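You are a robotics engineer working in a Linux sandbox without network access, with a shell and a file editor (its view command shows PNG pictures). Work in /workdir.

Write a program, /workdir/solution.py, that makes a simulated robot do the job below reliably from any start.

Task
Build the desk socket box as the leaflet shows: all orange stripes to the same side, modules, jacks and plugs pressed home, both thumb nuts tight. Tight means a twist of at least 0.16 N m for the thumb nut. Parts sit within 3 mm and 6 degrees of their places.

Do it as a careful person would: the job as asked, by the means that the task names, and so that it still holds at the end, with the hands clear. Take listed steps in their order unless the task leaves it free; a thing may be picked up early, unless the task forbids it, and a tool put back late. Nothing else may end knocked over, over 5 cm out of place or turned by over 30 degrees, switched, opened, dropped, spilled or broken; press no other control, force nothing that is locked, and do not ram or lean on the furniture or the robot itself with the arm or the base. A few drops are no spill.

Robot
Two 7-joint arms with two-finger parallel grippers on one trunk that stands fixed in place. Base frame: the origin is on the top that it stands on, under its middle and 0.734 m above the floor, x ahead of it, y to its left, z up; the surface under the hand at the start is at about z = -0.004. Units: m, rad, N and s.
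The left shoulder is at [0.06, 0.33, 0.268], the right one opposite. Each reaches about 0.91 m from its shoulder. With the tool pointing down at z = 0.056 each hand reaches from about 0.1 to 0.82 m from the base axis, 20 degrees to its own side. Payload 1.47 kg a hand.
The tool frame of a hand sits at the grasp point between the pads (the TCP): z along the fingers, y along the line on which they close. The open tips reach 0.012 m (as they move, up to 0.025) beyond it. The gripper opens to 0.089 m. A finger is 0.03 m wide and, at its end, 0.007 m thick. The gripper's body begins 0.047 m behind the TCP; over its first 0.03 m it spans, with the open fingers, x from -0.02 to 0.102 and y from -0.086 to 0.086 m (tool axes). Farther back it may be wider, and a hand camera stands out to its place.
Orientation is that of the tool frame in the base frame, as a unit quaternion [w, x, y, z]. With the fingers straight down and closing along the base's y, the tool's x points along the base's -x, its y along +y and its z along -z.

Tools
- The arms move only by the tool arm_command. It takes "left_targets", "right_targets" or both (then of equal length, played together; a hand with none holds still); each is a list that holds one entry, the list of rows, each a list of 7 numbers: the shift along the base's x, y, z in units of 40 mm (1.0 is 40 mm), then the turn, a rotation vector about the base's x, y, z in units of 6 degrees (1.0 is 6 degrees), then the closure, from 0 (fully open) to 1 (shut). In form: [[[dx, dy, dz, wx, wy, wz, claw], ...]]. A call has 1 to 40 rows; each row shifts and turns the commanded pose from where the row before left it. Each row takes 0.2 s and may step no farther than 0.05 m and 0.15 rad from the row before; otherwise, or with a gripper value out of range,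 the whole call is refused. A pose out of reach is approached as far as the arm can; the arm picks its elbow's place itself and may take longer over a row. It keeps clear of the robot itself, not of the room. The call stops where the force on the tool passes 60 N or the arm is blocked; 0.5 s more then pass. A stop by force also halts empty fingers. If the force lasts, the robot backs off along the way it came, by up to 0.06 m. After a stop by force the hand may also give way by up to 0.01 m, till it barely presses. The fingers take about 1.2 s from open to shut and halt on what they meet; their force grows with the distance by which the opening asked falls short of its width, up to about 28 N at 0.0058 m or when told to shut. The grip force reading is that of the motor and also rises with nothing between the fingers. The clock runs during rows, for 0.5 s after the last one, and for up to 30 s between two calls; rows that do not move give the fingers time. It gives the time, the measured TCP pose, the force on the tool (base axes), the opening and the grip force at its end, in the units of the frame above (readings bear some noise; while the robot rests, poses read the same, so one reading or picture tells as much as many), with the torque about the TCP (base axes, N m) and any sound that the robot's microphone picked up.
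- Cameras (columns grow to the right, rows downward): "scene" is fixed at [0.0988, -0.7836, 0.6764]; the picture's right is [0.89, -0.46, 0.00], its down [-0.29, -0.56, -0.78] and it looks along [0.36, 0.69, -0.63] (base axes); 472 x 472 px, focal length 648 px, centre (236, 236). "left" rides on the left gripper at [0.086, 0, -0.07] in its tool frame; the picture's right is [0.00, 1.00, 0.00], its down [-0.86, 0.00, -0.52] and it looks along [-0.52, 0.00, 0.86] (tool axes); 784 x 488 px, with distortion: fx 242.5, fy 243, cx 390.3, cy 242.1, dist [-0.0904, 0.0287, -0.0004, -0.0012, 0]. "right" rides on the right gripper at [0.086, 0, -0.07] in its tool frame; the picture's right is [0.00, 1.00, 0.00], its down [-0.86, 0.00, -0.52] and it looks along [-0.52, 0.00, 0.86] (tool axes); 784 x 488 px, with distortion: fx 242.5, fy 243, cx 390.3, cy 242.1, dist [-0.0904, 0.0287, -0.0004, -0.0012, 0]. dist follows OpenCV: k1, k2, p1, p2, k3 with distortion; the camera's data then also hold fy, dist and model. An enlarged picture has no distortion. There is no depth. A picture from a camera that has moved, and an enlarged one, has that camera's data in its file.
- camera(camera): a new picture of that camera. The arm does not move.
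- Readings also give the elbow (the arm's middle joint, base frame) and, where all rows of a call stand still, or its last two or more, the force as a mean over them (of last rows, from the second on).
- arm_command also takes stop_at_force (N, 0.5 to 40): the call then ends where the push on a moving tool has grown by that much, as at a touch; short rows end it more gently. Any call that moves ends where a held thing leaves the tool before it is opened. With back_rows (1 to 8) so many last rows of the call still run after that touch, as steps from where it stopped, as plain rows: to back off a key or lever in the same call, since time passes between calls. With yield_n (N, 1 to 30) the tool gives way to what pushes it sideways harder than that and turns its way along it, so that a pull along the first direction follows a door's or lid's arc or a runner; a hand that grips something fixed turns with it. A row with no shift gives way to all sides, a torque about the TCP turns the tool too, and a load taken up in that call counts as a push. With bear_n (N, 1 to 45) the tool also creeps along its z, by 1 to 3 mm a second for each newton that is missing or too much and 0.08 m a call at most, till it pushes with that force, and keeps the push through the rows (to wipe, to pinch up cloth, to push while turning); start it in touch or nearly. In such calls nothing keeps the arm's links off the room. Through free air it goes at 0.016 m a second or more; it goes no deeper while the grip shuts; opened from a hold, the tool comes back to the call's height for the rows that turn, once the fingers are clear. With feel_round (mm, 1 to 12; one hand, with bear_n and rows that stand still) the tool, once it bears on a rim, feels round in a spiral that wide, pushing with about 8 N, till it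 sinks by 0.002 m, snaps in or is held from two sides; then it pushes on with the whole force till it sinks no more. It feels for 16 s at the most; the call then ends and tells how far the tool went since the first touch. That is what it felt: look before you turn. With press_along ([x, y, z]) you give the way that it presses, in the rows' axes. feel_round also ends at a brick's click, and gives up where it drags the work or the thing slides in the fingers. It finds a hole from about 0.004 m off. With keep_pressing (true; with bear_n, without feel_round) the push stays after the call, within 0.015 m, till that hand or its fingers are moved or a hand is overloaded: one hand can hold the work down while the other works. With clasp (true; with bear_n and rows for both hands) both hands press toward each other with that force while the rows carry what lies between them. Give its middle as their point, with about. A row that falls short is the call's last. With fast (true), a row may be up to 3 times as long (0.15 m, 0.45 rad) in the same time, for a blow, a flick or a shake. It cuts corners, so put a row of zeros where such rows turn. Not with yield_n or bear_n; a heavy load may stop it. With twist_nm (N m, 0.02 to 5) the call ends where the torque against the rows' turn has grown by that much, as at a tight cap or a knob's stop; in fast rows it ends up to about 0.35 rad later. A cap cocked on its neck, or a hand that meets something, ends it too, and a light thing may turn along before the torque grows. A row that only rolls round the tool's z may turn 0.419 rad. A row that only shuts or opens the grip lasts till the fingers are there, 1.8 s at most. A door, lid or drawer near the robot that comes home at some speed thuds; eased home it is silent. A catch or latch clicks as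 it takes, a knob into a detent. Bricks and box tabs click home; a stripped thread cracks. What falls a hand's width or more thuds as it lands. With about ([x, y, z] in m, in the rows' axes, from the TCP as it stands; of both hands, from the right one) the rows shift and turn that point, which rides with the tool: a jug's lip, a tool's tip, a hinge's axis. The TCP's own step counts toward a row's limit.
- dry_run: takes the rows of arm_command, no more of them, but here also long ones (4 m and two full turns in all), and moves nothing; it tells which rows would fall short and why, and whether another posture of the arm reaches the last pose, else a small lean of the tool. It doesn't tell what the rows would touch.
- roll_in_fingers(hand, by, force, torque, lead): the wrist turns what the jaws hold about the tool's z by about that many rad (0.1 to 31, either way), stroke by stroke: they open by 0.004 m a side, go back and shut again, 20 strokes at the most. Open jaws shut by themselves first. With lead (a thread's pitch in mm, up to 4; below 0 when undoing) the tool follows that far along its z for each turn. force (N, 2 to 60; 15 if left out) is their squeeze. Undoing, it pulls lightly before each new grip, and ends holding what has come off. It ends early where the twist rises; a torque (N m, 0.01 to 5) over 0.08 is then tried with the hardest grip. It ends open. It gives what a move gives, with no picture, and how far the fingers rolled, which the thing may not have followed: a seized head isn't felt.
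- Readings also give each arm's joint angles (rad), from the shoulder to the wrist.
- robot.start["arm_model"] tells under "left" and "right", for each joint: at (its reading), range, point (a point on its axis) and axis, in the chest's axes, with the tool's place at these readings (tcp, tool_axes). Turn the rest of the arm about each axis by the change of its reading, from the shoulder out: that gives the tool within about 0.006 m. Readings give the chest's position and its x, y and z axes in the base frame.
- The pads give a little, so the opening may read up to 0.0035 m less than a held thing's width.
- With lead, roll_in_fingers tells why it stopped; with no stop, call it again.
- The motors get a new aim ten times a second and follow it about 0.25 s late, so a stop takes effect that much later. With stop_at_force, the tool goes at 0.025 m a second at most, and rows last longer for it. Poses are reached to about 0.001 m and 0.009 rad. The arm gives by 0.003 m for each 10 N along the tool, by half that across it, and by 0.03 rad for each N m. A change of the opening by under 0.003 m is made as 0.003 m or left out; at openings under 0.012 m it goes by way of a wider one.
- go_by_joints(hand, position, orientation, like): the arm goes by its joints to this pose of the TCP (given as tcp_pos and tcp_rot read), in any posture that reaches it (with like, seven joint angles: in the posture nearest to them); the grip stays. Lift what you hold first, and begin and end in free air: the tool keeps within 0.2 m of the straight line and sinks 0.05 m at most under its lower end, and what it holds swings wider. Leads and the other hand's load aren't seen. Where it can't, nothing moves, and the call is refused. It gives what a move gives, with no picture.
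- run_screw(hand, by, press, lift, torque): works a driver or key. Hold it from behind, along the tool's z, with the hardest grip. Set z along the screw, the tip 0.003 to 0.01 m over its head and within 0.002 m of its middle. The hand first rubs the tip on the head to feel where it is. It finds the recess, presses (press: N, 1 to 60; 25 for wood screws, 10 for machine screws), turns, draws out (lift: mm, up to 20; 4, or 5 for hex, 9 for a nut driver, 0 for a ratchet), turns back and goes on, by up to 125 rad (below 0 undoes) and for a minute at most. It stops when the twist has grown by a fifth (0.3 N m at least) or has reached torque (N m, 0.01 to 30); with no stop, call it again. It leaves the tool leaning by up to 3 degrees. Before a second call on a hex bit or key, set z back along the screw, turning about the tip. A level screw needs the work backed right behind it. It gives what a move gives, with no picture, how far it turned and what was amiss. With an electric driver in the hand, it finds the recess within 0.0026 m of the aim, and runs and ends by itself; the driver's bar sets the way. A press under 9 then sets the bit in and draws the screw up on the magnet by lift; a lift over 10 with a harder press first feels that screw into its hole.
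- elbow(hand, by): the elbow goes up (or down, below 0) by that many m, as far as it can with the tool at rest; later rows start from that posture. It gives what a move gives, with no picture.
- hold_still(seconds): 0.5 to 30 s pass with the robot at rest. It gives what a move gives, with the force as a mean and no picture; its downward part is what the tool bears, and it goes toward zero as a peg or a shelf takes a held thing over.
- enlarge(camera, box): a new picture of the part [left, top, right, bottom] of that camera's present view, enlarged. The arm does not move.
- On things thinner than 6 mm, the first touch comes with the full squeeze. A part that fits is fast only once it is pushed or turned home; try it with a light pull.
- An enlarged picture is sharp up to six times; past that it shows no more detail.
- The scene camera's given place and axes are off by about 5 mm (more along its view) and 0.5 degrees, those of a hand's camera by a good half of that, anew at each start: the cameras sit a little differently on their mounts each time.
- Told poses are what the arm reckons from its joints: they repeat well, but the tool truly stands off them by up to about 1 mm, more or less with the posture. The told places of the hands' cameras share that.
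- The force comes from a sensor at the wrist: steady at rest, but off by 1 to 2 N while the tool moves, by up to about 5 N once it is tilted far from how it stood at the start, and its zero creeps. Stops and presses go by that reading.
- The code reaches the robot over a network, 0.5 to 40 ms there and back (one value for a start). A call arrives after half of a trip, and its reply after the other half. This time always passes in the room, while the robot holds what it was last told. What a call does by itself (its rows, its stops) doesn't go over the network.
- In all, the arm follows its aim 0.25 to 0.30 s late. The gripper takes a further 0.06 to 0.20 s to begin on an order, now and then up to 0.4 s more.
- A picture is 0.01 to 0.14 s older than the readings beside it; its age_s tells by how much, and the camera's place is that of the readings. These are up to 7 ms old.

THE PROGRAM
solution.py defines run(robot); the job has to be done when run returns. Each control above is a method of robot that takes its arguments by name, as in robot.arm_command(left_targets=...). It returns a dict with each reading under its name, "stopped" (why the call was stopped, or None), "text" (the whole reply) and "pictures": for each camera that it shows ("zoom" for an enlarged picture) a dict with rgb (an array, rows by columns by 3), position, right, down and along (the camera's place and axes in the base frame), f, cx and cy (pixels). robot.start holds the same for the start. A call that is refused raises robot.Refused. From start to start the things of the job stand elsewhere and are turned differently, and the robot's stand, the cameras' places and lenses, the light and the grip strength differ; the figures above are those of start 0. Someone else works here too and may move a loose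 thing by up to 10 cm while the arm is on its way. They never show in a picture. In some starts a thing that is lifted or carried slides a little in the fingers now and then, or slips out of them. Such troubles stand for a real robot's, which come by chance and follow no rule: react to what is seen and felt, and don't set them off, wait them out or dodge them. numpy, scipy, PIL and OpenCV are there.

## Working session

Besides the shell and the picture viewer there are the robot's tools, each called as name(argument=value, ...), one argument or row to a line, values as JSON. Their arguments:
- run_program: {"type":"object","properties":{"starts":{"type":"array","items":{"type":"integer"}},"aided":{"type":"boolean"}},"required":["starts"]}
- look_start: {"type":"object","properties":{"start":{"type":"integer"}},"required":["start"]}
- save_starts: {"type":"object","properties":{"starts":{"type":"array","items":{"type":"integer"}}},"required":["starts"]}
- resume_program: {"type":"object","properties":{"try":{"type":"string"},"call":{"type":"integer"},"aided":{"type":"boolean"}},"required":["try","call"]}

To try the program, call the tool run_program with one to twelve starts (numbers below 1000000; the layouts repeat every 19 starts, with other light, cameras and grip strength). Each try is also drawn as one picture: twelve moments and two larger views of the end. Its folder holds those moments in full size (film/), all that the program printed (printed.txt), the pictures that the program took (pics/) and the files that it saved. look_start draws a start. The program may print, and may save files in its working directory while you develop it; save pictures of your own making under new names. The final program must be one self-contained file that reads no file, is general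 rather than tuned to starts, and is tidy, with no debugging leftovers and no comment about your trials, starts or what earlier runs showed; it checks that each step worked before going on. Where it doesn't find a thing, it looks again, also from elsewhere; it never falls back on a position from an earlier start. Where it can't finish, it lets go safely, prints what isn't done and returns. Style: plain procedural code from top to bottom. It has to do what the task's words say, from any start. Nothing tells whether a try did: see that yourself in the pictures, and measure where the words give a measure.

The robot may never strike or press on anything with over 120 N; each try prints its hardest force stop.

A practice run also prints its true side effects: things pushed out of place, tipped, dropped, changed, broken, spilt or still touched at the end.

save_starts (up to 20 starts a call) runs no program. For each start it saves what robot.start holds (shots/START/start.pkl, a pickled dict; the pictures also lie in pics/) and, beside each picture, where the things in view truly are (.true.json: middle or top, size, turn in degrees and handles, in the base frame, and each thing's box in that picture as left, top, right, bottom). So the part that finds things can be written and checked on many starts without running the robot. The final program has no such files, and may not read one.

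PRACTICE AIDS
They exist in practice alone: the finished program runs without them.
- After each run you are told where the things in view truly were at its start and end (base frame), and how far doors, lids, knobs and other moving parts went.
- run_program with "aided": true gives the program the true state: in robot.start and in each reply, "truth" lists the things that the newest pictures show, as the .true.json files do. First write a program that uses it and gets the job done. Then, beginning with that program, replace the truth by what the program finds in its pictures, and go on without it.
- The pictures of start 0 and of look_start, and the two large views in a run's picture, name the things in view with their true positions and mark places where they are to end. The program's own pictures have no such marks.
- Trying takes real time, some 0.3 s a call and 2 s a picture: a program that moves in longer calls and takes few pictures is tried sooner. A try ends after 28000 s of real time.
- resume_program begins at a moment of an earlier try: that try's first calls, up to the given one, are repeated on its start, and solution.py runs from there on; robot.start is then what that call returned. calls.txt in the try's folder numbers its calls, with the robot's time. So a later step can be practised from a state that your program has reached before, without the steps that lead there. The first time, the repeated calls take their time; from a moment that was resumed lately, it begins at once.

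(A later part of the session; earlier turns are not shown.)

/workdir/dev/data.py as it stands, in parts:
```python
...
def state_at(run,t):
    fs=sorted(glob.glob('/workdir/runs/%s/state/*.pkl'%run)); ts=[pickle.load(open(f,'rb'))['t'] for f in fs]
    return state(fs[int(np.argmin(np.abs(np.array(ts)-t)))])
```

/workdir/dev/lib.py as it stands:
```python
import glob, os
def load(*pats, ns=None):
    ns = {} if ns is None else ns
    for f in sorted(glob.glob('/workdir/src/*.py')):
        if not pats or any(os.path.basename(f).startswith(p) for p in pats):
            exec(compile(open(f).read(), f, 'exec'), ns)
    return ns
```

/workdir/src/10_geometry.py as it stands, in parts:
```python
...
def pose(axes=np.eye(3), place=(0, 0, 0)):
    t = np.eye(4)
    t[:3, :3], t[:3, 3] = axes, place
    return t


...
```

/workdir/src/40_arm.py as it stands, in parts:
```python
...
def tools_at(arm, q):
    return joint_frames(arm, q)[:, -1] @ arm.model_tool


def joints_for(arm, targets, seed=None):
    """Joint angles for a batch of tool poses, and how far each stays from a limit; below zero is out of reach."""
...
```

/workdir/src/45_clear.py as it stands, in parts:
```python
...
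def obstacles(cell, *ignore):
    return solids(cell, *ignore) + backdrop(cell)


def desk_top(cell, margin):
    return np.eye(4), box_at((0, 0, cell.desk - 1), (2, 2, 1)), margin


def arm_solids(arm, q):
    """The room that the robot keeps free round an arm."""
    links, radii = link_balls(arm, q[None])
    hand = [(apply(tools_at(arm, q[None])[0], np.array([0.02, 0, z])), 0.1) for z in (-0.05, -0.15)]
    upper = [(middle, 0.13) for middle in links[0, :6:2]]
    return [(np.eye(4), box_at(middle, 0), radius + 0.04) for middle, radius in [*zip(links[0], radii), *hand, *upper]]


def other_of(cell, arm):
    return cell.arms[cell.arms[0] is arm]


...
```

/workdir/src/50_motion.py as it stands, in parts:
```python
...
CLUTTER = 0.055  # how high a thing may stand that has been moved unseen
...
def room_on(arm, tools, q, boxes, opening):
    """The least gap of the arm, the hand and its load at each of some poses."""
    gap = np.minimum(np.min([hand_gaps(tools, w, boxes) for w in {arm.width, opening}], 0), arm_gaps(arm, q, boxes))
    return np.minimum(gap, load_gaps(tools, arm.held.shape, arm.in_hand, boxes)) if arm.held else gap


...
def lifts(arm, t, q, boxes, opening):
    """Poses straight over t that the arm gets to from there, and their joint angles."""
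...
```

```bash
cd /workdir && cat src/87_room.py src/90_job.py; cat dev/e_run.py dev/devlog.py dev/build.py
```

```text
# ---------------------------------------------------------------- making room

def loose_parts(cell):
    return [part for part in cell.parts if part.pose is not None and not part.seated]


def move_aside(cell, part):
    move = plan_move(cell, part, [])
    pick(cell, part, move)
    put_down(cell, move.arm, spot_for_load(cell, move.arm))


def movable_parts(cell):
    """The loose parts that lie on the desk."""
    return [part for part in loose_parts(cell) if bottom_of(part.shape, part.pose) < cell.desk + 6 * MM]


def clear_round(cell, place, *keep):
    """Moves one of the parts nearest to a hemmed-in place aside."""
    apart = {part: np.linalg.norm(centre_of(part) - place) for part in movable_parts(cell) if part not in keep}
    if min(apart.values(), default=1) < 0.13:
        move_aside(cell, min(apart, key=lambda part: apart[part] * cell.dice.uniform(1, 1.5)))


def clear_seat(cell, part, seat):
    """Moves aside what reaches into the room that a part is to take."""
    room = [(cell.housing.pose @ seat, box, 0) for box in part.shape["boxes"]]
    for other in movable_parts(cell):
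        if other is not part and other.pose is not None and load_gaps(other.pose[None], other.shape, np.eye(4), room)[0] < 4 * MM:
            move_aside(cell, other)


def cramped(cell, poses):
    """By how much the housing, at each of some poses, is too near the robot for an upright hand to work at ease."""
    spine = spread_over(poses, np.linspace(-STUD, STUD, 7)[:, None] * X * MM)
    posts = [(arm.shoulder, 0.26) for arm in cell.arms] + [(np.zeros(3), 0.16)]
    return np.max([radius - np.linalg.norm((spine - post)[..., :2], axis=2).min(1) for post, radius in posts], 0)


def plan_slide(cell):
    """The shortest slide that takes the housing into the open: the poses on its way, and the parts that lie in it."""
    start = cell.housing.pose
    steps = np.array([(x, y, 0, 0, 0, yaw) for x, y, _ in grid((-0.17, -0.17, 0), (0.17, 0.17, 0), 0.02) for yaw in np.arange(-24, 25, 6) * DEG])
    ways = np.array([[nudged(start, step * share, start[:3, 3]) for share in np.linspace(0, 1, 6)] for step in steps])
    ends = spread_over(ways[:, -1], np.array([-0.186 * X, 0.186 * X]))[..., :2]
    good = (cramped(cell, ways[:, -1]) < 0) & ((ends > (0.05, -0.5)) & (ends < (0.52, 0.4))).all((1, 2))
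    steps, ways = steps[good], ways[good]
    balls = np.array([(x, 0, 10, 40) for x in np.linspace(-150, 150, 11)] + [(x, y, 5, 12) for x in (-176, 176) for y in (-28, 28)]) * MM

    def meets(boxes):
        gap = gaps(ways.reshape(-1, 4, 4), balls[:, :3], balls[:, 3], boxes).reshape(len(ways), -1)
        return gap[:, 1:].min(1) < np.minimum(gap[:, 0], 8 * MM)

    movable = movable_parts(cell)
    blocked = np.array([meets([(part.pose, box, 0) for box in part.shape["boxes"]]) for part in movable]).reshape(len(movable), len(ways))
    costs = np.linalg.norm(steps * (1, 1, 0, 0, 0, 0.15), axis=1) + 0.05 * blocked.sum(0)
    costs[meets(solids(cell, cell.housing, *cell.parts))] = np.inf
    if not np.isfinite(costs).any():
        raise Setback("found no better place for the housing")
    best = np.argmin(costs)
    log("slide", steps[best], [part.name for part, hit in zip(movable, blocked[:, best]) if hit])  # dev
    return ways[best], [part for part, hit in zip(movable, blocked[:, best]) if hit]


def slide_housing(cell):
    """Takes the housing by its sides and slides it clear of the robot's feet."""
    housing, width = cell.housing, 0.066
    poses, in_the_way = plan_slide(cell)
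    cell.reserved = [(t, housing.shape["boxes"][0], 0.015) for t in poses]
    for part in in_the_way:
        move_aside(cell, part)
    cell.reserved = []
    found = [pose(turn(Z * yaw) @ DOWN @ turn(Y * lean * DEG), (x * MM, 0, 0.03)) @ pose(place=-Z * tip_of(width))
             for yaw in (0, np.pi) for lean in (-30, -15, 0, 15) for x in range(-96, 97, 24)]
    grasps = Record(poses=np.array(found), widths=np.full(len(found), width), groups=np.arange(len(found)))
    costs = hold_costs(cell, housing, poses, grasps).max(0) + 15 * np.abs(grasps.poses[:, 0, 3])
    side, best = np.unravel_index(np.argmin(costs), costs.shape)
    if np.isinf(costs[side, best]):
        clear_round(cell, centre_of(housing))
        raise Setback("found no hold on the housing")
    arm, tools = cell.arms[side], poses @ grasps.poses[best]
    reach(cell, arm, shifted(tools[0], Z * 0.05), width + SPARE)
    housing.rating = SURE
    arrived(arm, descend(cell, arm, tools[0], 6), tools[0])
    set_opening(cell, arm, 0)
    glide(cell, arm, *tools[1:], stride=5 * MM, stop_at_force=20)
    log("slid", arm.width, arm.force, off_by(arm.tool, tools[-1]))  # dev
    move_housing(cell, arm.tool @ inverse(grasps.poses[best]))
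    set_opening(cell, arm, width + SPARE)
    rise(cell, arm, 0.05)
# ---------------------------------------------------------------- the job

PATIENCE = 10  # how many setbacks one part may have


def get_bearings(cell):
    """Sees to it that the cameras are calibrated and that the housing's pose is sure; then looks for all the rest."""
    for arm in cell.arms:
        if arm.camera is arm.told_camera:
            park(cell, arm)
            calibrate(cell, arm)
    if cell.leaflet.pose is None:
        find_leaflet(cell)
    if cell.housing.rating < 1:
        search(cell, [cell.housing], 12)
        if cell.housing.pose is None:
            raise Setback("can't find the housing")
        measure_housing(cell)
        search(cell, cell.things, 10)
        log("FOUND", [(t.name, round(float(t.rating), 2)) for t in cell.things])  # dev
        save_state(cell, "survey")  # dev


def free_hands(cell):
    """Draws the hands up out of whatever they were at, and puts down what they hold."""
    for arm in cell.arms:
        if arm.tool[2, 3] < cell.desk + 0.14:
            if not arm.held and arm.width > arm.opening + 2 * MM:
                set_opening(cell, arm, min(arm.width + 8 * MM, WIDEST))
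            if "out of reach" in rise(cell, arm, 0.06)["text"]:
                nudge(cell, arm, 0.08 * unit((0.45, 0.2 * arm.side, 0.3) - arm.tool[:3, 3]), 0.01, stop_at_force=10)
    for arm in cell.arms:
        if arm.held:
            put_down(cell, arm, spot_for_load(cell, arm))


def fetch(cell, part, seat):
    """Gets a part into a hand that can seat it, taking it anew where that is needed; gives the arm and the seat, suitably turned."""
    seats = alike(part, seat)
    for _ in range(6):
        try:
            move = plan_move(cell, part, cell.housing.pose @ seats)
        except Setback:
            clear_round(cell, apply(cell.housing.pose, seat[:3, 3]) if part.setbacks % 2 else centre_of(part), part)
            raise
        pick(cell, part, move)
        if move.seat is not None:
            return move.arm, seats[move.seat]
        put_down(cell, move.arm, move.goal)
    raise Setback("can't get a good hold on the %s" % part.name)


def place(cell, part, seat):
    """Brings a part from the desk into its seat, far enough to stay there."""
    arm, part.seat = fetch(cell, part, seat)
    for _ in range(3):
        line_up(cell, arm, part.seat)
        cell.heard = ""
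        if (start_nut if part.name == "thumb nut" else insert)(cell, arm, part.seat):
            part.seated = True
            return let_go(cell, arm, 6 * MM)
        rise(cell, arm, part.kind.entry + 0.014 - height_over(cell, arm, part.seat))
    raise Setback("the %s didn't go in" % part.name)


def fit(cell, part, seat):
    """Does all that is still needed to get a part home in its seat."""
    free_hands(cell)
    get_bearings(cell)
    if cramped(cell, cell.housing.pose[None])[0] > 0.025:
        slide_housing(cell)
        get_bearings(cell)
    log("=====", part.name)  # dev
    clear_seat(cell, part, seat)
    search(cell, [part], 6)
    if part.pose is None:
        raise Setback("can't find the %s" % part.name)
    if not part.seated:
        place(cell, part, seat)
        save_state(cell, "placed " + part.name)  # dev
    if part.name == "thumb nut":
        tighten(cell, part)
    elif part.name == "end cap":
        part.home = True
    else:
        press(cell, part)
    move_housing(cell, cell.housing.pose)


def part_for(cell, name, seat):
    """The part that sits in a seat already, or else the nearest loose one of that name."""
    def distance(part):
        if part.seated:
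            return -1 if np.allclose(part.seat[:3, 3], seat[:3, 3]) else np.inf
        if part.pose is None or cell.housing.pose is None:
            return 9 + part.setbacks
        return np.linalg.norm(part.pose[:3, 3] - (cell.housing.pose @ seat)[:3, 3]) + 0.3 * part.setbacks
    return min((part for part in cell.parts if part.name == name), key=distance)


def do_step(cell, step):
    """Fits the parts of one of the leaflet's steps; one that gives trouble waits for the others. Tells whether all are home."""
    while True:
        todo = [(part_for(cell, name, seat), seat) for name, seat in step]
        part, seat = min(todo, key=lambda job: (job[0].home, not job[0].seated, job[0].setbacks // 3))
        if part.home or part.setbacks >= PATIENCE:
            return part.home
        try:
            fit(cell, part, seat)
            for arm in cell.arms:
                arm.failed.clear()
            save_state(cell, "done " + part.name)  # dev
        except (Setback, cell.robot.Refused) as setback:
            log("SETBACK", setback)  # dev
            part.setbacks += 1
            if part.seat is not None:
                cell.housing.rating = min(cell.housing.rating, SURE)
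            save_state(cell, "setback " + part.name)  # dev


def withdraw(cell):
    """Lets go of everything and takes the hands clear of the work."""
    for _ in range(5):
        try:
            free_hands(cell)
            for arm in cell.arms:
                park(cell, arm)
            return
        except (Setback, cell.robot.Refused) as setback:
            print("While withdrawing:", setback)


def run(robot):
    cell = new_cell(robot)
    for step in STEPS:
        if not do_step(cell, step):
            break
    dev_end(cell)  # dev
    withdraw(cell)
    undone = [part.name for part in cell.parts if not part.home]
    print("Not done: " + ", ".join(undone) if undone else "The socket box is built.")
real_new_cell = new_cell
def new_cell(robot):
    if isinstance(robot, Record): return real_new_cell(robot)
    other = resumed(robot)
    if other:
        for p in other.parts:
            if p.seated and not DEV.get("has_home"): p.home = p.name != "red jack"
        if not DEV.get("has_home") and other.parts[12].pose is not None and other.parts[12].pose[2, 3] > 0.03:
            p = other.parts[12]; p.seated = p.home = True; p.seat = STEPS[3][0][1]
        for p in other.parts:
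            if p.seated: p.seat[:3, 3] = min([s[:3, 3] for st in STEPS for _, s in st], key=lambda v: np.linalg.norm(v - p.seat[:3, 3]))
        return other
    return real_new_cell(Counted(robot))


def dev_end(cell):
    try:
        free_hands(cell)
        arm = go_and_look(cell, apply(cell.housing.pose, Z * 0.05), 0.3)
        view_of(cell, arm, apply(cell.housing.pose, corners((-0.19, -0.04, 0), (0.0, 0.04, 0.1))))
        view_of(cell, arm, apply(cell.housing.pose, corners((0.0, -0.04, 0), (0.19, 0.04, 0.08))))
    except Exception: log(traceback.format_exc())


real_run = run
def run(robot):
    try: real_run(robot)
    except Exception: log(traceback.format_exc()); print("CRASH")
    log("END cpu %.0f" % time.process_time())
import os, pickle, time, traceback
np.set_printoptions(suppress=True, precision=3, linewidth=200)
DEV = dict(n=0, t=0.0, views=[], truth={}, out=None)
def log(*a):
    if DEV["out"] is None: DEV["out"] = open("log.txt", "a", buffering=1)
    if len(a) == 1 and isinstance(a[0], dict):
        r = a[0]; DEV["t"] = r["time"]; DEV["reply"] = r; DEV["n"] += 1
        for t in r.get("truth") or []: DEV["truth"][(t["name"], tuple(t["centre"]))] = t
        skip = ("hardest press", "stops so far", "time", "left_", "right_", "chest", "left joints", "right joints", "truth", "arm_model")
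        extra = [l for l in r["text"].split("\n") if l.strip() and not l.startswith(skip)]
        if extra and DEV["n"] > 1: print("%6.1f   >>" % DEV["t"], " | ".join(extra)[:500], file=DEV["out"])
        return
    print("%6.1f" % DEV["t"], *[round(float(v), 4) if isinstance(v, (float, np.floating)) else v for v in a], file=DEV["out"])
def keep(cell, arm, picture, view):
    n = len(DEV["views"]); view["n"] = n
    DEV["views"].append(n)
    meta = dict(hand=arm.hand, t=DEV["t"], width=arm.width, q=arm.q, tool=view["tool"], camera=view["camera"], told=arm.told_camera, desk=cell.desk, in_hand=arm.in_hand if arm.held else None, held=arm.held and arm.held.name, hand_camera=arm.camera,
                picture={k: v for k, v in picture.items() if k != "rgb"}, things=[(t.name, t.pose) for t in cell.things])
    os.makedirs("z", exist_ok=True); cv2.imwrite("z/%03d.jpg" % (n + 1), np.asarray(picture["rgb"])[..., ::-1], [cv2.IMWRITE_JPEG_QUALITY, 96, cv2.IMWRITE_JPEG_SAMPLING_FACTOR, cv2.IMWRITE_JPEG_SAMPLING_FACTOR_444])
    with open("views.pkl", "ab") as f: pickle.dump(meta, f)
    log("  picture", n + 1, arm.hand)
class Counted:
    """Counts the calls, so that a saved state names the call to resume from."""
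    def __init__(s, robot): s.robot = robot; s.start = robot.start; s.Refused = robot.Refused
    def __getattr__(s, name):
        def call(**k):
            r = getattr(s.robot, name)(**k)
            DEV["calls"] = DEV.get("calls", 0) + 1
            return r
        return call
def plain(v, cell):
    if isinstance(v, Record): return ("thing", cell.things.index(v))
    return v
def save_state(cell, tag):
    note(cell, cell.robot.hold_still(seconds=0.5))
    d = dict(desk=cell.desk, things=[{k: plain(v, cell) for k, v in vars(t).items() if k not in ("shape", "kind")} for t in cell.things],
             arms=[{k: plain(v, cell) for k, v in vars(a).items()} for a in cell.arms], calls=DEV.get("calls", 0), t=DEV["t"], dice=cell.dice,
             extra={k: v for k, v in vars(cell).items() if k not in ("robot", "arms", "things", "parts", "housing", "leaflet", "stand", "dice", "desk")})
    for a in d["arms"]: a["lens"] = dict(a["lens"], rgb=np.zeros(np.shape(a["lens"]["rgb"])[:2] + (0,)))
    os.makedirs("state", exist_ok=True); pickle.dump(d, open("state/%04d.pkl" % d["calls"], "wb")); log("STATE", tag, "call", d["calls"])
def load_state(robot, path):
    d = pickle.load(open(path, "rb")); st = pickle.load(open("/workdir/shots/0/start.pkl", "rb"))
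    cell = new_cell(Record(start=st, Refused=robot.Refused)); cell.robot = Counted(robot); cell.desk = d["desk"]; cell.dice = d["dice"]; vars(cell).update(d["extra"])
    for o, v in zip(cell.things + cell.arms, d["things"] + d["arms"]):
        vars(o).update({k: cell.things[x[1]] if isinstance(x, tuple) and x[:1] == ("thing",) else x for k, x in v.items() if k not in ("margin",)})
    DEV["calls"] = d["calls"]; DEV["t"] = d["t"]; DEV["has_home"] = "home" in d["things"][0]
    return cell
def resumed(robot):
    """The saved state that belongs to the moment that this run is resumed from, or None."""
    import glob
    st = robot.start
    if "time" not in st: return load_state(robot, "/workdir/" + open("/workdir/dev/resume.txt").read().strip())
    if st["time"] < 0.1: return None
    for f in sorted(glob.glob("/workdir/runs/*/state/*.pkl"), reverse=True):
        d = pickle.load(open(f, "rb"))
        if abs(d["t"] - st["time"]) < 1.0 and all(np.abs(a["q"] - st[a["hand"] + "_joint angles"]).max() < 0.04 for a in d["arms"]):
            log("RESUMED", f, d["t"], st["time"]); cell = load_state(robot, f); note(cell, st); return cell
    raise RuntimeError("no state for %s" % st["time"])
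"""build.py [experiment.py] -> dev build with logging; build.py final -> tidy solution.py"""
import glob, sys
final = sys.argv[1:] == ["final"]
parts = [open(f).read().rstrip("\n") for f in sorted(glob.glob("/workdir/src/*.py"))]
if final:
    parts = ["\n".join(l for l in p.split("\n") if not l.endswith("# dev")) for p in parts]
else:
    parts.insert(1, open("/workdir/dev/devlog.py").read())
    parts += [open(f).read() for f in sys.argv[1:]]
open("/workdir/solution.py", "w").write("\n\n\n".join(parts) + "\n")
```

```bash
cd /workdir && cat dev/T; dev/T 031_start31 200 260 170 | head -70
```

```text
#!/usr/bin/env python3
"""T run t0 t1 [width] [all]: the log between two times"""
import sys,glob,re
r=sorted(glob.glob('/workdir/runs/%s*'%sys.argv[1]),key=len)[0]; w=int(sys.argv[4]) if len(sys.argv)>4 else 150; pics=[]
for l in open(r+'/log.txt'):
    try: t=float(l[:6])
    except ValueError: pass
    if not float(sys.argv[2])<=t<=float(sys.argv[3]): continue
    l=re.sub(r' +',' ',l.strip()); l=re.sub(r'; the commanded pose.*','',l); l=l.replace(': the force on the tool changed by as much as was asked',' TOUCH'); l=re.sub(r' \([a-z]* hand\)','',l); l=re.sub(r'(\.\d\d)\d+',r'\1',l) if 'travel' not in l and 'search' not in l and 'refused' not in l else l; l=l.replace('[ ','[').replace(' ]',']')
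    l=re.sub(r'hardest press of base, trunk or arm so far: \d+ N( \| )?','',l)
    if l.rstrip().endswith('>>'): continue
    if ' picture ' in l: pics.append(l.split()[2]); continue
    if len(sys.argv)<6 and re.search('blob| check| long| travel |STATE',l): continue
    print(l[:w]+(' {p%s}'%','.join(pics) if pics else '')); pics=[]
203.4 >> stopped in row 13 TOUCH
203.4 press touch [0.32 0.04 1.89] [-0.2 0.1 0.1]
204.8 pressed [-0.1 0.1 -0.2] [-0.3 0.9 8.5] 0.0 [-0.64 0.76 -4.5] 1.00
206.2 >> heard: snap
206.2 pressed [-0.1 -0.3 -1.2] [-3.3 0.2 17.2] 0.0 [-1.24 1.83 -9.] 2.20
209.0 >> stopped in row 6 TOUCH
209.0 press touch [-0.47 -0.45 0.49] [-0.3 0. 0.3]
212.5 ===== red socket module
212.5 plan red socket module 4.90 direct 6.26 here 0.93 there 0.22
217.4 inspect red socket module -> red socket module 0.77 0.77 0.77 [0.39 0.18 0.08] [-0.08 0.00 0.00] {p33,34}
223.8 gripped red socket module 44.8 of 45.0 off [0.19 -0.03 0.69] [0.02 -0.10 -0.02] [-0.1 0. -0.4] 26.8
225.1 load red socket module 0.79 [-0.04 -0.02 -0.04] [-0.04 0.00 0.00] or 0.90 [-1.03 -0.42 2.32] 2.21 {p35}
229.7 load red socket module 0.93 [-0.08 -0.00 -0.18] [-0.03 -0.42 0.00] or 0.93 [-0.01 -0.02 -0.26] -0.48 {p36}
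234.6 >> stopped in row 15 TOUCH {p37}
234.6 put down red socket module -0.00 [-0.4 -1. -0.5]
236.9 plan red socket module 0.67 direct 0.67 here 0.30 there 0.22
236.9 SETBACK found no clear way for the left arm
242.0 ===== red socket module
242.0 plan red socket module 0.67 direct 0.67 here 0.30 there 0.22
242.0 SETBACK found no clear way for the left arm
247.1 ===== red socket module
247.1 plan red socket module 0.67 direct 0.67 here 0.30 there 0.22
247.1 SETBACK found no clear way for the left arm
250.8 ===== charging module
250.8 plan charging module 1.58 direct 1.58 here 0.33 there 0.22
250.8 SETBACK found no clear way for the left arm
254.5 ===== charging module
254.5 plan charging module 1.58 direct 1.58 here 0.33 there 0.22
254.5 SETBACK found no clear way for the left arm
258.2 ===== charging module
258.2 plan charging module 1.58 direct 1.58 here 0.33 there 0.22
258.2 SETBACK found no clear way for the left arm
```

```bash
cd /workdir && dev/T 031_start39 755 800 200 | head -50; echo ------; dev/T 031_start43 470 500 200 | head -50
```

```text
759.5 >> the left tool went since the first touch: [0.0, 0.00, -0.04] | stopped in row 3: it sank and bears again, or is held from two sides
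759.5 felt [1.02 -0.36 0.77] [0.5 -0.3 0.9]
765.8 ===== end cap
765.8 plan end cap 4.49 direct 11.91 here 1.31 there 0.68
777.2 inspect end cap -> end cap 0.90 0.91 0.90 [-0.08 -0.37 -0.20] [-0.42 0.00 0.00] {p105,106}
783.9 gripped end cap 35.3 of 33.8 off [0.44 1.01 -0.17] [-0.13 0.04 0.16] [-0.8 -1.2 1.5] 27.5
783.9 SETBACK the fingers missed the end cap
787.4 ===== end cap
787.4 search ['end cap'] [0.114 -0.165 0.014]
789.7 plan end cap 4.50 direct 11.45 here 1.33 there 0.68 {p107}
796.0 inspect end cap -> end cap 0.86 0.86 0.86 [0.05 -0.32 -0.14] [-0.41 -0.01 0.03] {p108,109}
------
474.9 inspect yellow jack -> yellow jack 0.76 0.75 0.72 [-0.15 0.18 0.27] [0.83 -0.25 0.55] {p64,65}
482.2 gripped yellow jack 23.9 of 24.0 off [0.20 0.13 0.38] [-0.06 0.05 -0.00] [0.8 0.6 -0.5] 28.4
483.6 load yellow jack 0.70 [0.03 -0.05 0.00] [0.05 -0.00 -0.01] or 0.88 [0.74 -0.44 -0.74] -0.71 {p66}
483.6 SLID
486.7 load yellow jack 0.86 [-0.02 -0.00 -0.00] [0.03 -0.00 -0.00] or 0.86 [-0.12 -0.01 0.08] 0.05 {p67}
491.5 >> stopped in row 14 TOUCH {p68}
491.5 put down yellow jack 1.17 [1. 0.8 -0.4]
494.8 SETBACK found no hold on the housing
497.4 slide [0.04 0.04 0. 0. 0. 0.10] []
497.4 SETBACK found no hold on the housing
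```

```bash
cd /workdir && grep -n "gripped\|SETBACK" runs/031_start39/log.txt | grep -i "cap" | cut -c1-160; dev/O "end cap" 2 0.8 031_start39 105 106; echo ----; grep -n "slid\|SETBACK\|housing \[\|=====" runs/031_start43/log.txt | cut -c1-170 | head -50
```

```text
600: 707.9 gripped end cap 66.0 of 65.8 off [ 0.282  0.439 -0.653] [ 0.078 -0.328  0.175] [-1.   0.4  1.5] 26.9
619: 738.5 gripped end cap 66.0 of 65.8 off [-0.166 -0.184  0.199] [-0.22  -0.541 -0.221] [ 0.5 -0.2  0.7] 27.8
649: 783.9 gripped end cap 35.3 of 33.8 off [ 0.449  1.018 -0.177] [-0.134  0.041  0.168] [-0.8 -1.2  1.5] 27.5
650: 783.9 SETBACK the fingers missed the end cap
671: 802.1 gripped end cap 35.3 of 33.8 off [0.055 0.609 0.208] [-0.11   0.118  0.166] [-0.5 -0.8  1.1] 27.7
672: 802.1 SETBACK the fingers missed the end cap
692: 819.1 gripped end cap 35.3 of 33.8 off [-0.109  0.591 -0.242] [-0.016 -0.175  0.381] [-0.5 -1.   1.3] 26.9
693: 819.1 SETBACK the fingers missed the end cap
713: 836.9 gripped end cap 35.3 of 33.8 off [ 0.097  0.202 -0.12 ] [-0.181  0.014 -0.197] [-0.6 -0.6  1. ] 27.9
714: 836.9 SETBACK the fingers missed the end cap
738: 855.7 gripped end cap 35.3 of 33.8 off [ 0.385 -0.103  0.109] [-0.115  0.207  0.153] [-0.5 -0.6  0.9] 27.6
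739: 855.7 SETBACK the fingers missed the end cap
760: 873.8 gripped end cap 35.3 of 33.8 off [0.211 0.685 0.341] [-0.264  0.008  0.257] [-0.3 -0.8  1.2] 28.1
761: 873.8 SETBACK the fingers missed the end cap
782: 891.0 gripped end cap 35.3 of 33.8 off [-0.333  0.213  0.348] [ 0.378 -0.066  0.198] [-0.1 -0.7  1.3] 28.5
783: 891.0 SETBACK the fingers missed the end cap
803: 908.9 gripped end cap 35.3 of 33.8 off [ 0.407  0.646 -0.179] [ 0.312  0.193 -0.337] [-0.2 -0.6  1.1] 28.3
804: 908.9 SETBACK the fingers missed the end cap
824: 927.2 gripped end cap 35.3 of 33.8 off [ 0.112  0.474 -0.035] [ 0.31  -0.329 -0.117] [-0.2 -0.6  1. ] 27.8
825: 927.2 SETBACK the fingers missed the end cap
845: 944.7 gripped end cap 35.3 of 33.8 off [ 0.938  0.657 -0.242] [ 0.141 -0.116  0.199] [-0.2 -0.8  1. ] 28.6
846: 944.7 SETBACK the fingers missed the end cap
----
21:  28.9 housing [ 283.914 -269.929   -3.523] [   0.087   -0.032 -104.133] 0.8816
24:  32.0 housing [ 283.944 -269.552   -3.49 ] [   0.117   -0.01  -104.169] 0.9012
199: 122.9 slide [0.04  0.06  0.    0.    0.    0.209] ['white socket module', 'thumb nut']
214: 127.9 SETBACK the white socket module isn't what it seemed
216: 133.8 slide [0.04  0.06  0.    0.    0.    0.209] ['thumb nut']
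244: 160.9 SETBACK something lies where the thumb nut was to be put down
256: 174.0 slide [0.04  0.06  0.    0.    0.    0.209] []
259: 185.7 slid 0.0665 [ 2.4  3.7 -0.7] 0.0832
262: 191.0 housing [ 285.581 -264.922   -3.712] [  -0.264    0.421 -103.769] 0.8084
264: 192.7 housing [ 285.636 -264.845   -3.716] [  -0.232    0.371 -103.775] 0.8097
295: 200.6 ===== switch module
326: 247.1 slide [0.04  0.06  0.    0.    0.    0.209] []
330: 261.5 slid 0.0667 [ 3.   4.5 -0.5] 0.0672
332: 265.9 housing [ 294.199 -248.804   -3.983] [  -0.078    0.113 -102.451] 0.7573
334: 267.4 housing [ 293.925 -248.878   -3.783] [  -0.261    0.3   -102.45 ] 0.806
347: 270.4 ===== white socket module
377: 314.9 slide [0.04  0.04  0.    0.    0.    0.209] ['red jack']
400: 354.9 slid 0.066 [-3.9  1.1  6.3] 0.0786
402: 358.8 housing [ 293.611 -248.178   -3.767] [  -0.278    0.335 -102.285] 0.8351
404: 360.6 housing [ 293.957 -248.002   -3.62 ] [  -0.196    0.343 -102.277] 0.824
415: 364.2 ===== red socket module
442: 402.3 slide [0.04  0.04  0.    0.    0.    0.105] []
445: 414.8 slid 0.066 [ 3.1  3.2 -0.8] 0.0661
447: 419.2 housing [ 296.636 -245.32    -3.502] [  -0.011    0.172 -101.917] 0.7946
449: 421.2 housing [ 296.695 -245.695   -3.49 ] [  -0.242    0.367 -101.931] 0.8466
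459: 424.9 ===== charging module
487: 467.1 slide [0.04  0.04  0.    0.    0.    0.105] []
508: 494.8 SETBACK found no hold on the housing
510: 497.4 slide [0.04  0.04  0.    0.    0.    0.105] []
511: 497.4 SETBACK found no hold on the housing
513: 500.2 slide [0.04  0.04  0.    0.    0.    0.105] []
514: 500.2 SETBACK found no hold on the housing
516: 501.6 slide [0.04  0.04  0.    0.    0.    0.105] []
517: 501.6 SETBACK found no hold on the housing
519: 502.9 slide [0.04  0.04  0.    0.    0.    0.105] []
520: 502.9 SETBACK found no hold on the housing
522: 504.2 slide [0.04  0.04  0.    0.    0.    0.105] []
523: 504.2 SETBACK found no hold on the housing
525: 505.5 slide [0.04  0.04  0.    0.    0.    0.105] []
526: 505.5 SETBACK found no hold on the housing
528: 506.8 slide [0.04  0.04  0.    0.    0.    0.105] []
529: 506.8 SETBACK found no hold on the housing
531: 508.1 slide [0.04  0.04  0.    0.    0.    0.105] []
532: 508.1 SETBACK found no hold on the housing
534: 509.4 slide [0.04  0.04  0.    0.    0.    0.105] []
535: 509.4 SETBACK found no hold on the housing
537: 510.8 slide [0.04  0.04  0.    0.    0.    0.105] []
538: 510.8 SETBACK found no hold on the housing
540: 512.1 slide [0.04  0.04  0.    0.    0.    0.105] []
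541: 512.1 SETBACK found no hold on the housing
```

View /workdir/v/a.png

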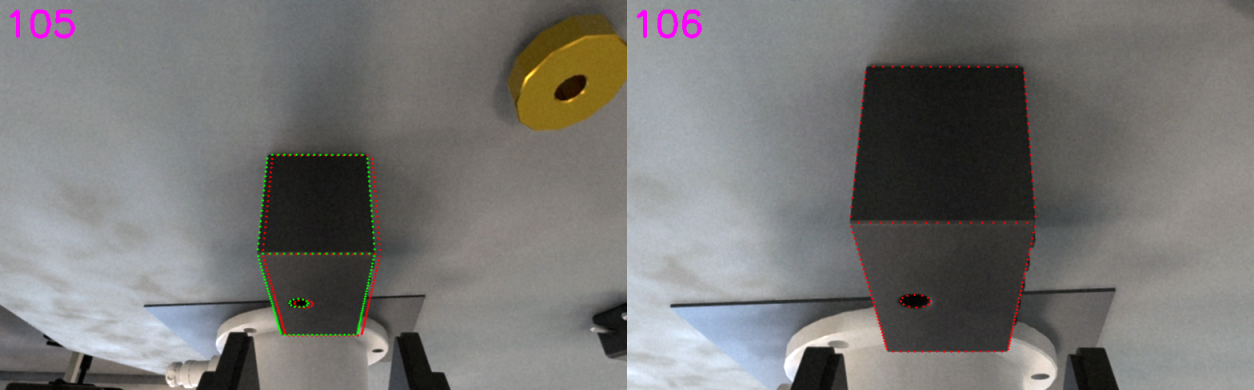

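```bash
cd /workdir && dev/T 031_start43 170 186 260 all | cut -c1-330; dev/T 031_start43 247 262 300; dev/T 031_start43 340 356 300;  dev/T 031_start43 402 416 300; grep -n "slid " runs/03*/log.txt | cut -c1-120
```

```text
171.7 >> stopped in row 15 TOUCH
171.7 put down thumb nut -0.60 [-0.1 -0.1 0.5]
174.0 slide [0.04 0.06 0. 0. 0. 0.20] []
177.6 travel right 2 level 0.1083 planned [0.601 -0.283 0. 2.711 -0.371 1.148 -0.494] off 0.0527
185.7 >> stopped in row 5 TOUCH
185.7 slid 0.06 [2.4 3.7 -0.7] 0.08
247.1 slide [0.04 0.06 0. 0. 0. 0.20] []
261.5 >> stopped in row 7 TOUCH
261.5 slid 0.06 [3. 4.5 -0.5] 0.06
342.6 >> stopped in row 15 TOUCH
342.6 put down red jack 0.00 [-0.1 -0.3 0.3]
354.9 >> stopped in row 3 TOUCH
354.9 slid 0.06 [-3.9 1.1 6.3] 0.07
402.3 slide [0.04 0.04 0. 0. 0. 0.10] []
414.8 >> stopped in row 4 TOUCH
414.8 slid 0.06 [3.1 3.2 -0.8] 0.06
runs/030_start26/log.txt:141: 112.7 slid 0.0661 [-1.2 -1.1 -0.7] 0.0035
runs/030_start33/log.txt:339: 240.3 slid 0.0672 [-0.2  0.1 -4.9] 0.0036
runs/030_start38/log.txt:189: 146.3 slid 0.0662 [-3.3 -1.8  0.3] 0.0063
runs/031_start43/log.txt:259: 185.7 slid 0.0665 [ 2.4  3.7 -0.7] 0.0832
runs/031_start43/log.txt:330: 261.5 slid 0.0667 [ 3.   4.5 -0.5] 0.0672
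runs/031_start43/log.txt:400: 354.9 slid 0.066 [-3.9  1.1  6.3] 0.0786
runs/031_start43/log.txt:445: 414.8 slid 0.066 [ 3.1  3.2 -0.8] 0.0661
runs/031_start44/log.txt:269: 143.9 slid 0.0664 [-1.4  1.2 -1.2] 0.0038
```

```bash
cd /workdir && grep -n "picture" runs/031_start43/log.txt | awk '$2>185 && $2<200' | head; ls runs/031_start43 runs/031_start43/film; grep -n "^ *1[78][0-9]\|18[0-9]\.[0-9]" runs/031_start43/calls.txt | head -20 | cut -c1-300
```

```text
261: 191.0   picture 30 right
263: 192.7   picture 31 right
276: 197.1   picture 32 right
runs/031_start43:
calls.txt
film
film.png
log.txt
pics
printed.txt
solution.py
state
views.pkl
z

runs/031_start43/film:
00_0s.png
01_24s.png
02_57s.png
03_85s.png
04_116s.png
05_147s.png
06_182s.png
07_228s.png
08_282s.png
09_352s.png
10_438s.png
11_527s.png
105:105 182.3 s arm_command
106:106 184.2 s arm_command
107:107 185.7 s arm_command
108:108 187.2 s arm_command
109:109 188.6 s arm_command
170:170 286.9 s arm_command
171:171 288.3 s arm_command
172:172 288.3 s enlarge
173:173 289.3 s arm_command
174:174 291.3 s go_by_joints
175:175 292.1 s arm_command
176:176 292.1 s enlarge
177:177 292.3 s enlarge
178:178 294.1 s arm_command
179:179 297.7 s arm_command
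180:180 298.7 s arm_command
181:181 299.8 s arm_command
182:182 300.9 s hold_still
183:183 302.2 s arm_command
184:184 305.6 s arm_command
```

```bash
cd /workdir && python3 -c "
import cv2,numpy as np
a=cv2.imread('runs/031_start43/film/06_182s.png'); print(a.shape)
b=cv2.imread('runs/031_start43/z/030.jpg'); c=cv2.imread('runs/031_start43/z/031.jpg')
h=b.shape[0]
a=cv2.resize(a,(int(a.shape[1]*h/a.shape[0]),h))
top=np.hstack([b,c]); bot=np.zeros_like(top); bot[:,:min(a.shape[1],top.shape[1])]=a[:,:top.shape[1]]
cv2.imwrite('v/a.png',np.vstack([top,bot]))"
```

```text
(400, 640, 3)
```

View /workdir/v/a.png

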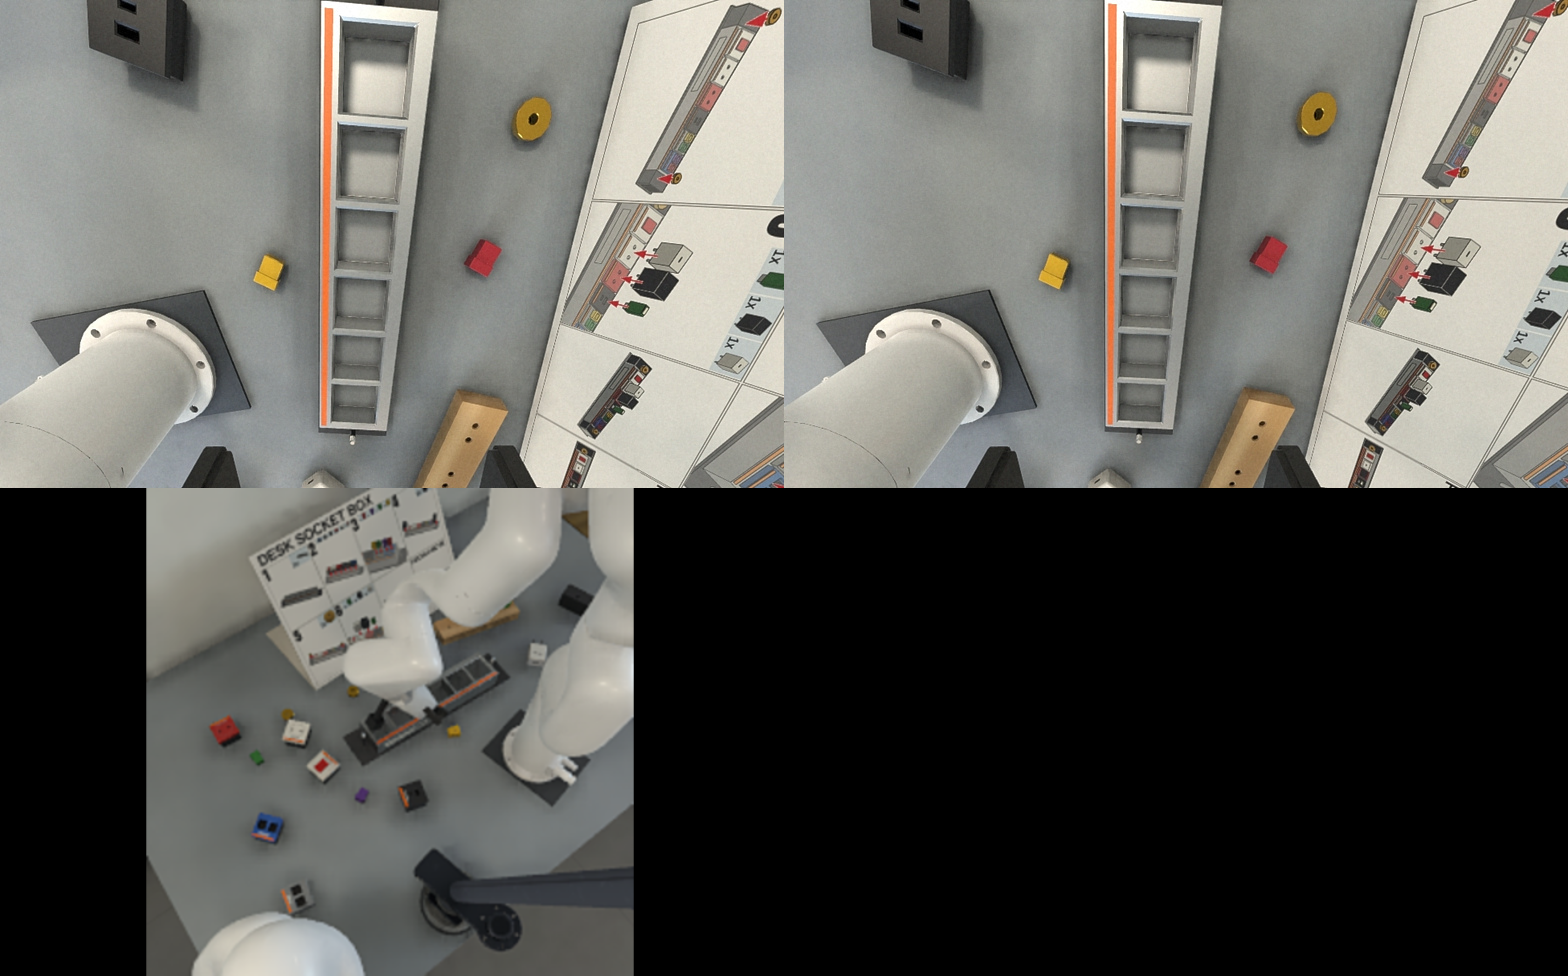

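```bash
cd /workdir && cat dev/data.py | head -90; cat dev/way.py; dev/S 031_start31 | head -12
```

```text
import sys; sys.path.insert(0,'/workdir/dev')
import lib, pickle, time, glob, os; lib.load(ns=globals())
np.set_printoptions(suppress=True,precision=3,linewidth=200)
def log(*a): pass
def metas(run):
    out=[]
    with open(run+'/views.pkl','rb') as f:
        while True:
            try: out.append(pickle.load(f))
            except EOFError: return out
def get_view(run,n,M=None):
    m=(M or metas(run))[n-1]; v=make_view(dict(m['picture'],rgb=cv2.imread('%s/z/%03d.jpg'%(run,n))[...,::-1]),m['camera'])
    v.update(tool=m['tool'],meta=m); set_screens(v,[(m['tool'],b) for b in hand_screens(m['width'])]); return v
def image(v,gain=None):
    im=v['levels'][0][...,::-1]; return np.clip(im*(gain or 125/np.median(im)),0,255).astype(np.uint8).copy()
def draw(view,shape,t,im=None,col=(0,255,0),r=3):
    if im is None: im=image(view)
    for p in edge_samples(view,shape,t,t[:3,3],shape['spacing']/2)['pixels']: cv2.circle(im,tuple(np.rint(p*4).astype(int)),r,col,-1,cv2.LINE_AA,2)
    return im
def sheet(ims,n,k=1,out='/workdir/v/a.png'):
    ims=[cv2.resize(i,None,fx=k,fy=k,interpolation=cv2.INTER_AREA) for i in ims]
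    while len(ims)%n: ims.append(ims[0]*0)
    cv2.imwrite(out,np.vstack([np.hstack(ims[i:i+n]) for i in range(0,len(ims),n)]))
def offline_cell(start):
    st=pickle.load(open(f'/workdir/shots/{start%19}/start.pkl','rb')); c=new_cell(Record(start=st))
    for a in c.arms: a.q=np.array([-1.08,-0.474,0,2.284,0,1.332,0]); a.tool=tools_at(a,a.q[None])[0]
    return c
def attach(c,v):
    m=v['meta']; a=[a for a in c.arms if a.hand==m['hand']][0]
    for o in c.arms: o.q=np.array([-1.08,-0.474,0,2.284,0,1.332,0]); o.tool=tools_at(o,o.q[None])[0]
    a.q=m['q']; a.tool=m['tool']; a.width=m['width']; v.update(arm=a,width=m['width']); return v
def state(path):
    """offline cell from a saved state"""
    d=pickle.load(open(path,'rb')); c=offline_cell(0); c.desk=d['desk']; c.dice=d['dice']; vars(c).update(d['extra'])
    for o,v in zip(c.things+c.arms,d['things']+d['arms']):
        vars(o).update({k:c.things[x[1]] if isinstance(x,tuple) and x[:1]==('thing',) else x for k,x in v.items() if k not in ('margin',)})
    return c
def state_at(run,t):
    fs=sorted(glob.glob('/workdir/runs/%s/state/*.pkl'%run)); ts=[pickle.load(open(f,'rb'))['t'] for f in fs]
    return state(fs[int(np.argmin(np.abs(np.array(ts)-t)))])
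exec(open('/workdir/dev/data.py').read())
for run in sorted(glob.glob('runs/%s*'%sys.argv[1])):
  for l in open(run+'/log.txt'):
    if 'SETBACK found no clear way' in l:
        c=state_at(run[5:],float(l[:6])+1); a=c.arms['right' in l]; T=a.failed[-1]; q,sl=joints_for(a,T[None]); o=other_of(c,a)
        B=obstacles(c)+arm_solids(o,o.q)+[desk_top(c,0)]; fl=desk_top(c,CLUTTER)
        u,d=lifts(a,a.tool,a.q,B,a.width),lifts(a,T,q[0],B,a.width)
        try: r=len(way(c,a,T,q[0],B,a.width,fl)[0])
        except Setback: r='FAIL'
        print(run[-2:],l[:6],a.hand,a.held and a.held.name,'from',a.tool[:3,3],a.q.round(2),'to',T[:3,3],q[0].round(2),'ups',len(u[0]),'downs',len(d[0]),room_on(a,*u,[fl],a.width).max().round(3),room_on(a,*d,[fl],a.width).max().round(3) if len(d[0]) else None,r)
031_start31 survey 46; placed switch module 65; done switch module 73; setback white socket module 78; placed white socket module 116; done white socket module 124; setback red socket module 142; setback red socket module 144; setback red socket module 146; setback charging module 147; setback charging module 148; setback charging module 149; placed data module 167; done data module 176; placed phone module 197; done phone module 205; setback red socket module 207; setback red socket module 208; setback red socket module 209; setback charging module 210; setback charging module 211; setback charging module 212; setback red socket module 213; setback red socket module 214; setback red socket module 215; setback charging module 216; setback charging module 217; setback charging module 218; setback red socket module 219
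```

```bash
cd /workdir && python3 dev/way.py 031_start31 2>&1 | head -5; dev/T 031_start31 125 236 220 all | grep -i "travel left\|SETBACK\|refused\|>>.*left" | head
```

```text
31  236.9 left None from [0.367 0.246 0.07 ] [-0.02  0.16 -0.03  2.4   0.53  1.16  0.44] to [0.22 0.63 0.3 ] [-1.08 -0.47  0.    2.28  0.    1.33 -0.56] ups 23 downs 21 0.02 0.02 FAIL
31  242.0 left None from [0.367 0.247 0.129] [-0.03  0.02 -0.04  2.37  0.49  1.31  0.52] to [0.22 0.63 0.3 ] [-1.08 -0.47  0.    2.28  0.    1.33 -0.03] ups 23 downs 21 0.02 0.02 FAIL
31  247.1 left None from [0.367 0.247 0.129] [-0.03  0.02 -0.04  2.37  0.49  1.31  0.52] to [0.22 0.63 0.3 ] [-1.08 -0.47  0.    2.28  0.    1.33 -0.03] ups 23 downs 21 0.02 0.02 FAIL
31  250.8 left None from [0.367 0.247 0.19 ] [-0.03 -0.09 -0.04  2.3   0.46  1.47  0.6 ] to [0.22 0.63 0.3 ] [-1.08 -0.47  0.    2.28  0.    1.33 -0.03] ups 23 downs 21 0.02 0.02 FAIL
31  254.5 left None from [0.367 0.247 0.19 ] [-0.03 -0.09 -0.04  2.3   0.46  1.47  0.6 ] to [0.22 0.63 0.3 ] [-1.08 -0.47  0.    2.28  0.    1.33 -0.03] ups 23 downs 21 0.02 0.02 FAIL
132.9 travel left 2 level 0.1032 planned [-1.027 -0.478 0. 2.847 -0.028 1.017 -0.076] off 0.014
134.2 SETBACK the white socket module isn't where it was
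137.8 STATE setback white socket module call 78
146.1 travel left 2 level 0.1205 planned [-1.112 -0.542 0. 2.857 -0.109 1.355 -0.143] off 0.026
159.8 travel left 2 level 0.1178 planned [0.072 -0.295 0. 2.811 1.008 0.35 1.605] off 0.0036
172.6 travel left 2 level 0.1012 planned [0.094 -0.131 0. 2.614 0.09 0.585 2.47] off 0.028
189.0 travel left 2 level 0.1335 planned [0.935 -0.244 0. 2.574 -0.034 0.889 -0.308] off 0.058
216.1 travel left 2 level 0.1053 planned [-0.001 -0.383 0. 2.844 0.3 1.33 0.294] off 0.0032
228.1 travel left 2 level 0.1147 planned [-0.064 0.056 0. 2.38 0.499 1.273 0.505] off 0.037
```

```bash
cd /workdir && cat > /tmp/w.py <<'E'
exec(open('/workdir/dev/data.py').read())
c=state_at('031_start31',251.5); a=c.arms[0]; T=a.failed[-1]; q,sl=joints_for(a,T[None]); o=other_of(c,a)
print('leaflet',c.leaflet.pose[:3,3],c.leaflet.pose[:3,0], 'other',o.tool[:3,3],o.q)
B=obstacles(c)+arm_solids(o,o.q)+[desk_top(c,0)]; fl=desk_top(c,CLUTTER)
u,d=lifts(a,a.tool,a.q,B,a.width),lifts(a,T,q[0],B,a.width)
print(room_on(a,*u,B,a.width)); print(room_on(a,*d,B,a.width))
for i,b in enumerate(B):
    r=room_on(a,*d,[b],a.width).min()
    if r<0.02: print(i,len(B),r,b[0][:3,3],b[1])
Q=np.linspace(a.q,q[0],20); tl=tools_at(a,Q); print(room_on(a,tl,Q,B,a.width)); print(tl[:,:3,3])
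for i,b in enumerate(B):
    r=room_on(a,tl,Q,[b],a.width).min()
    if r<0.02: print(i,len(obstacles(c)),r,b[0][:3,3],b[1])
E
python3 /tmp/w.py; grep -n "long leaflet" runs/031_start31/log.txt
```

```text
leaflet [ 0.458 -0.031  0.002] [ 0.359 -0.933  0.002] other [ 0.22 -0.63  0.3 ] [-1.068 -0.469 -0.01   2.279 -0.005  1.337 -0.03 ]
[0.02  0.02  0.02  0.02  0.02  0.02  0.02  0.02  0.02  0.02  0.02  0.02  0.02  0.02  0.02  0.02  0.02  0.02  0.02  0.02  0.02  0.02  0.018]
[0.02 0.02 0.02 0.02 0.02 0.02 0.02 0.02 0.02 0.02 0.02 0.02 0.02 0.02 0.02 0.02 0.02 0.02 0.02 0.02 0.02]
[ 0.02   0.02   0.018  0.013  0.01   0.005  0.001 -0.002 -0.003 -0.003 -0.001  0.003  0.008  0.015  0.02   0.02   0.02   0.02   0.02   0.02 ]
[[0.367 0.247 0.189]
 [0.372 0.269 0.193]
 [0.376 0.291 0.197]
 [0.379 0.314 0.202]
 [0.38  0.337 0.206]
 [0.38  0.36  0.211]
 [0.378 0.383 0.216]
 [0.374 0.405 0.221]
 [0.369 0.428 0.226]
 [0.362 0.45  0.232]
 [0.354 0.472 0.238]
 [0.345 0.493 0.244]
 [0.334 0.514 0.25 ]
 [0.321 0.534 0.256]
 [0.307 0.553 0.263]
 [0.292 0.57  0.27 ]
 [0.276 0.587 0.277]
 [0.258 0.603 0.285]
 [0.24  0.617 0.292]
 [0.22  0.63  0.3  ]]
54 55 -0.0032555777579545975 [ 0.458 -0.031  0.002] [[-2.    0.19 -2.  ]
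 [ 2.    2.19  2.  ]]
12:  20.9   long leaflet 0.8763
17:  24.4   long leaflet 0.8752
```

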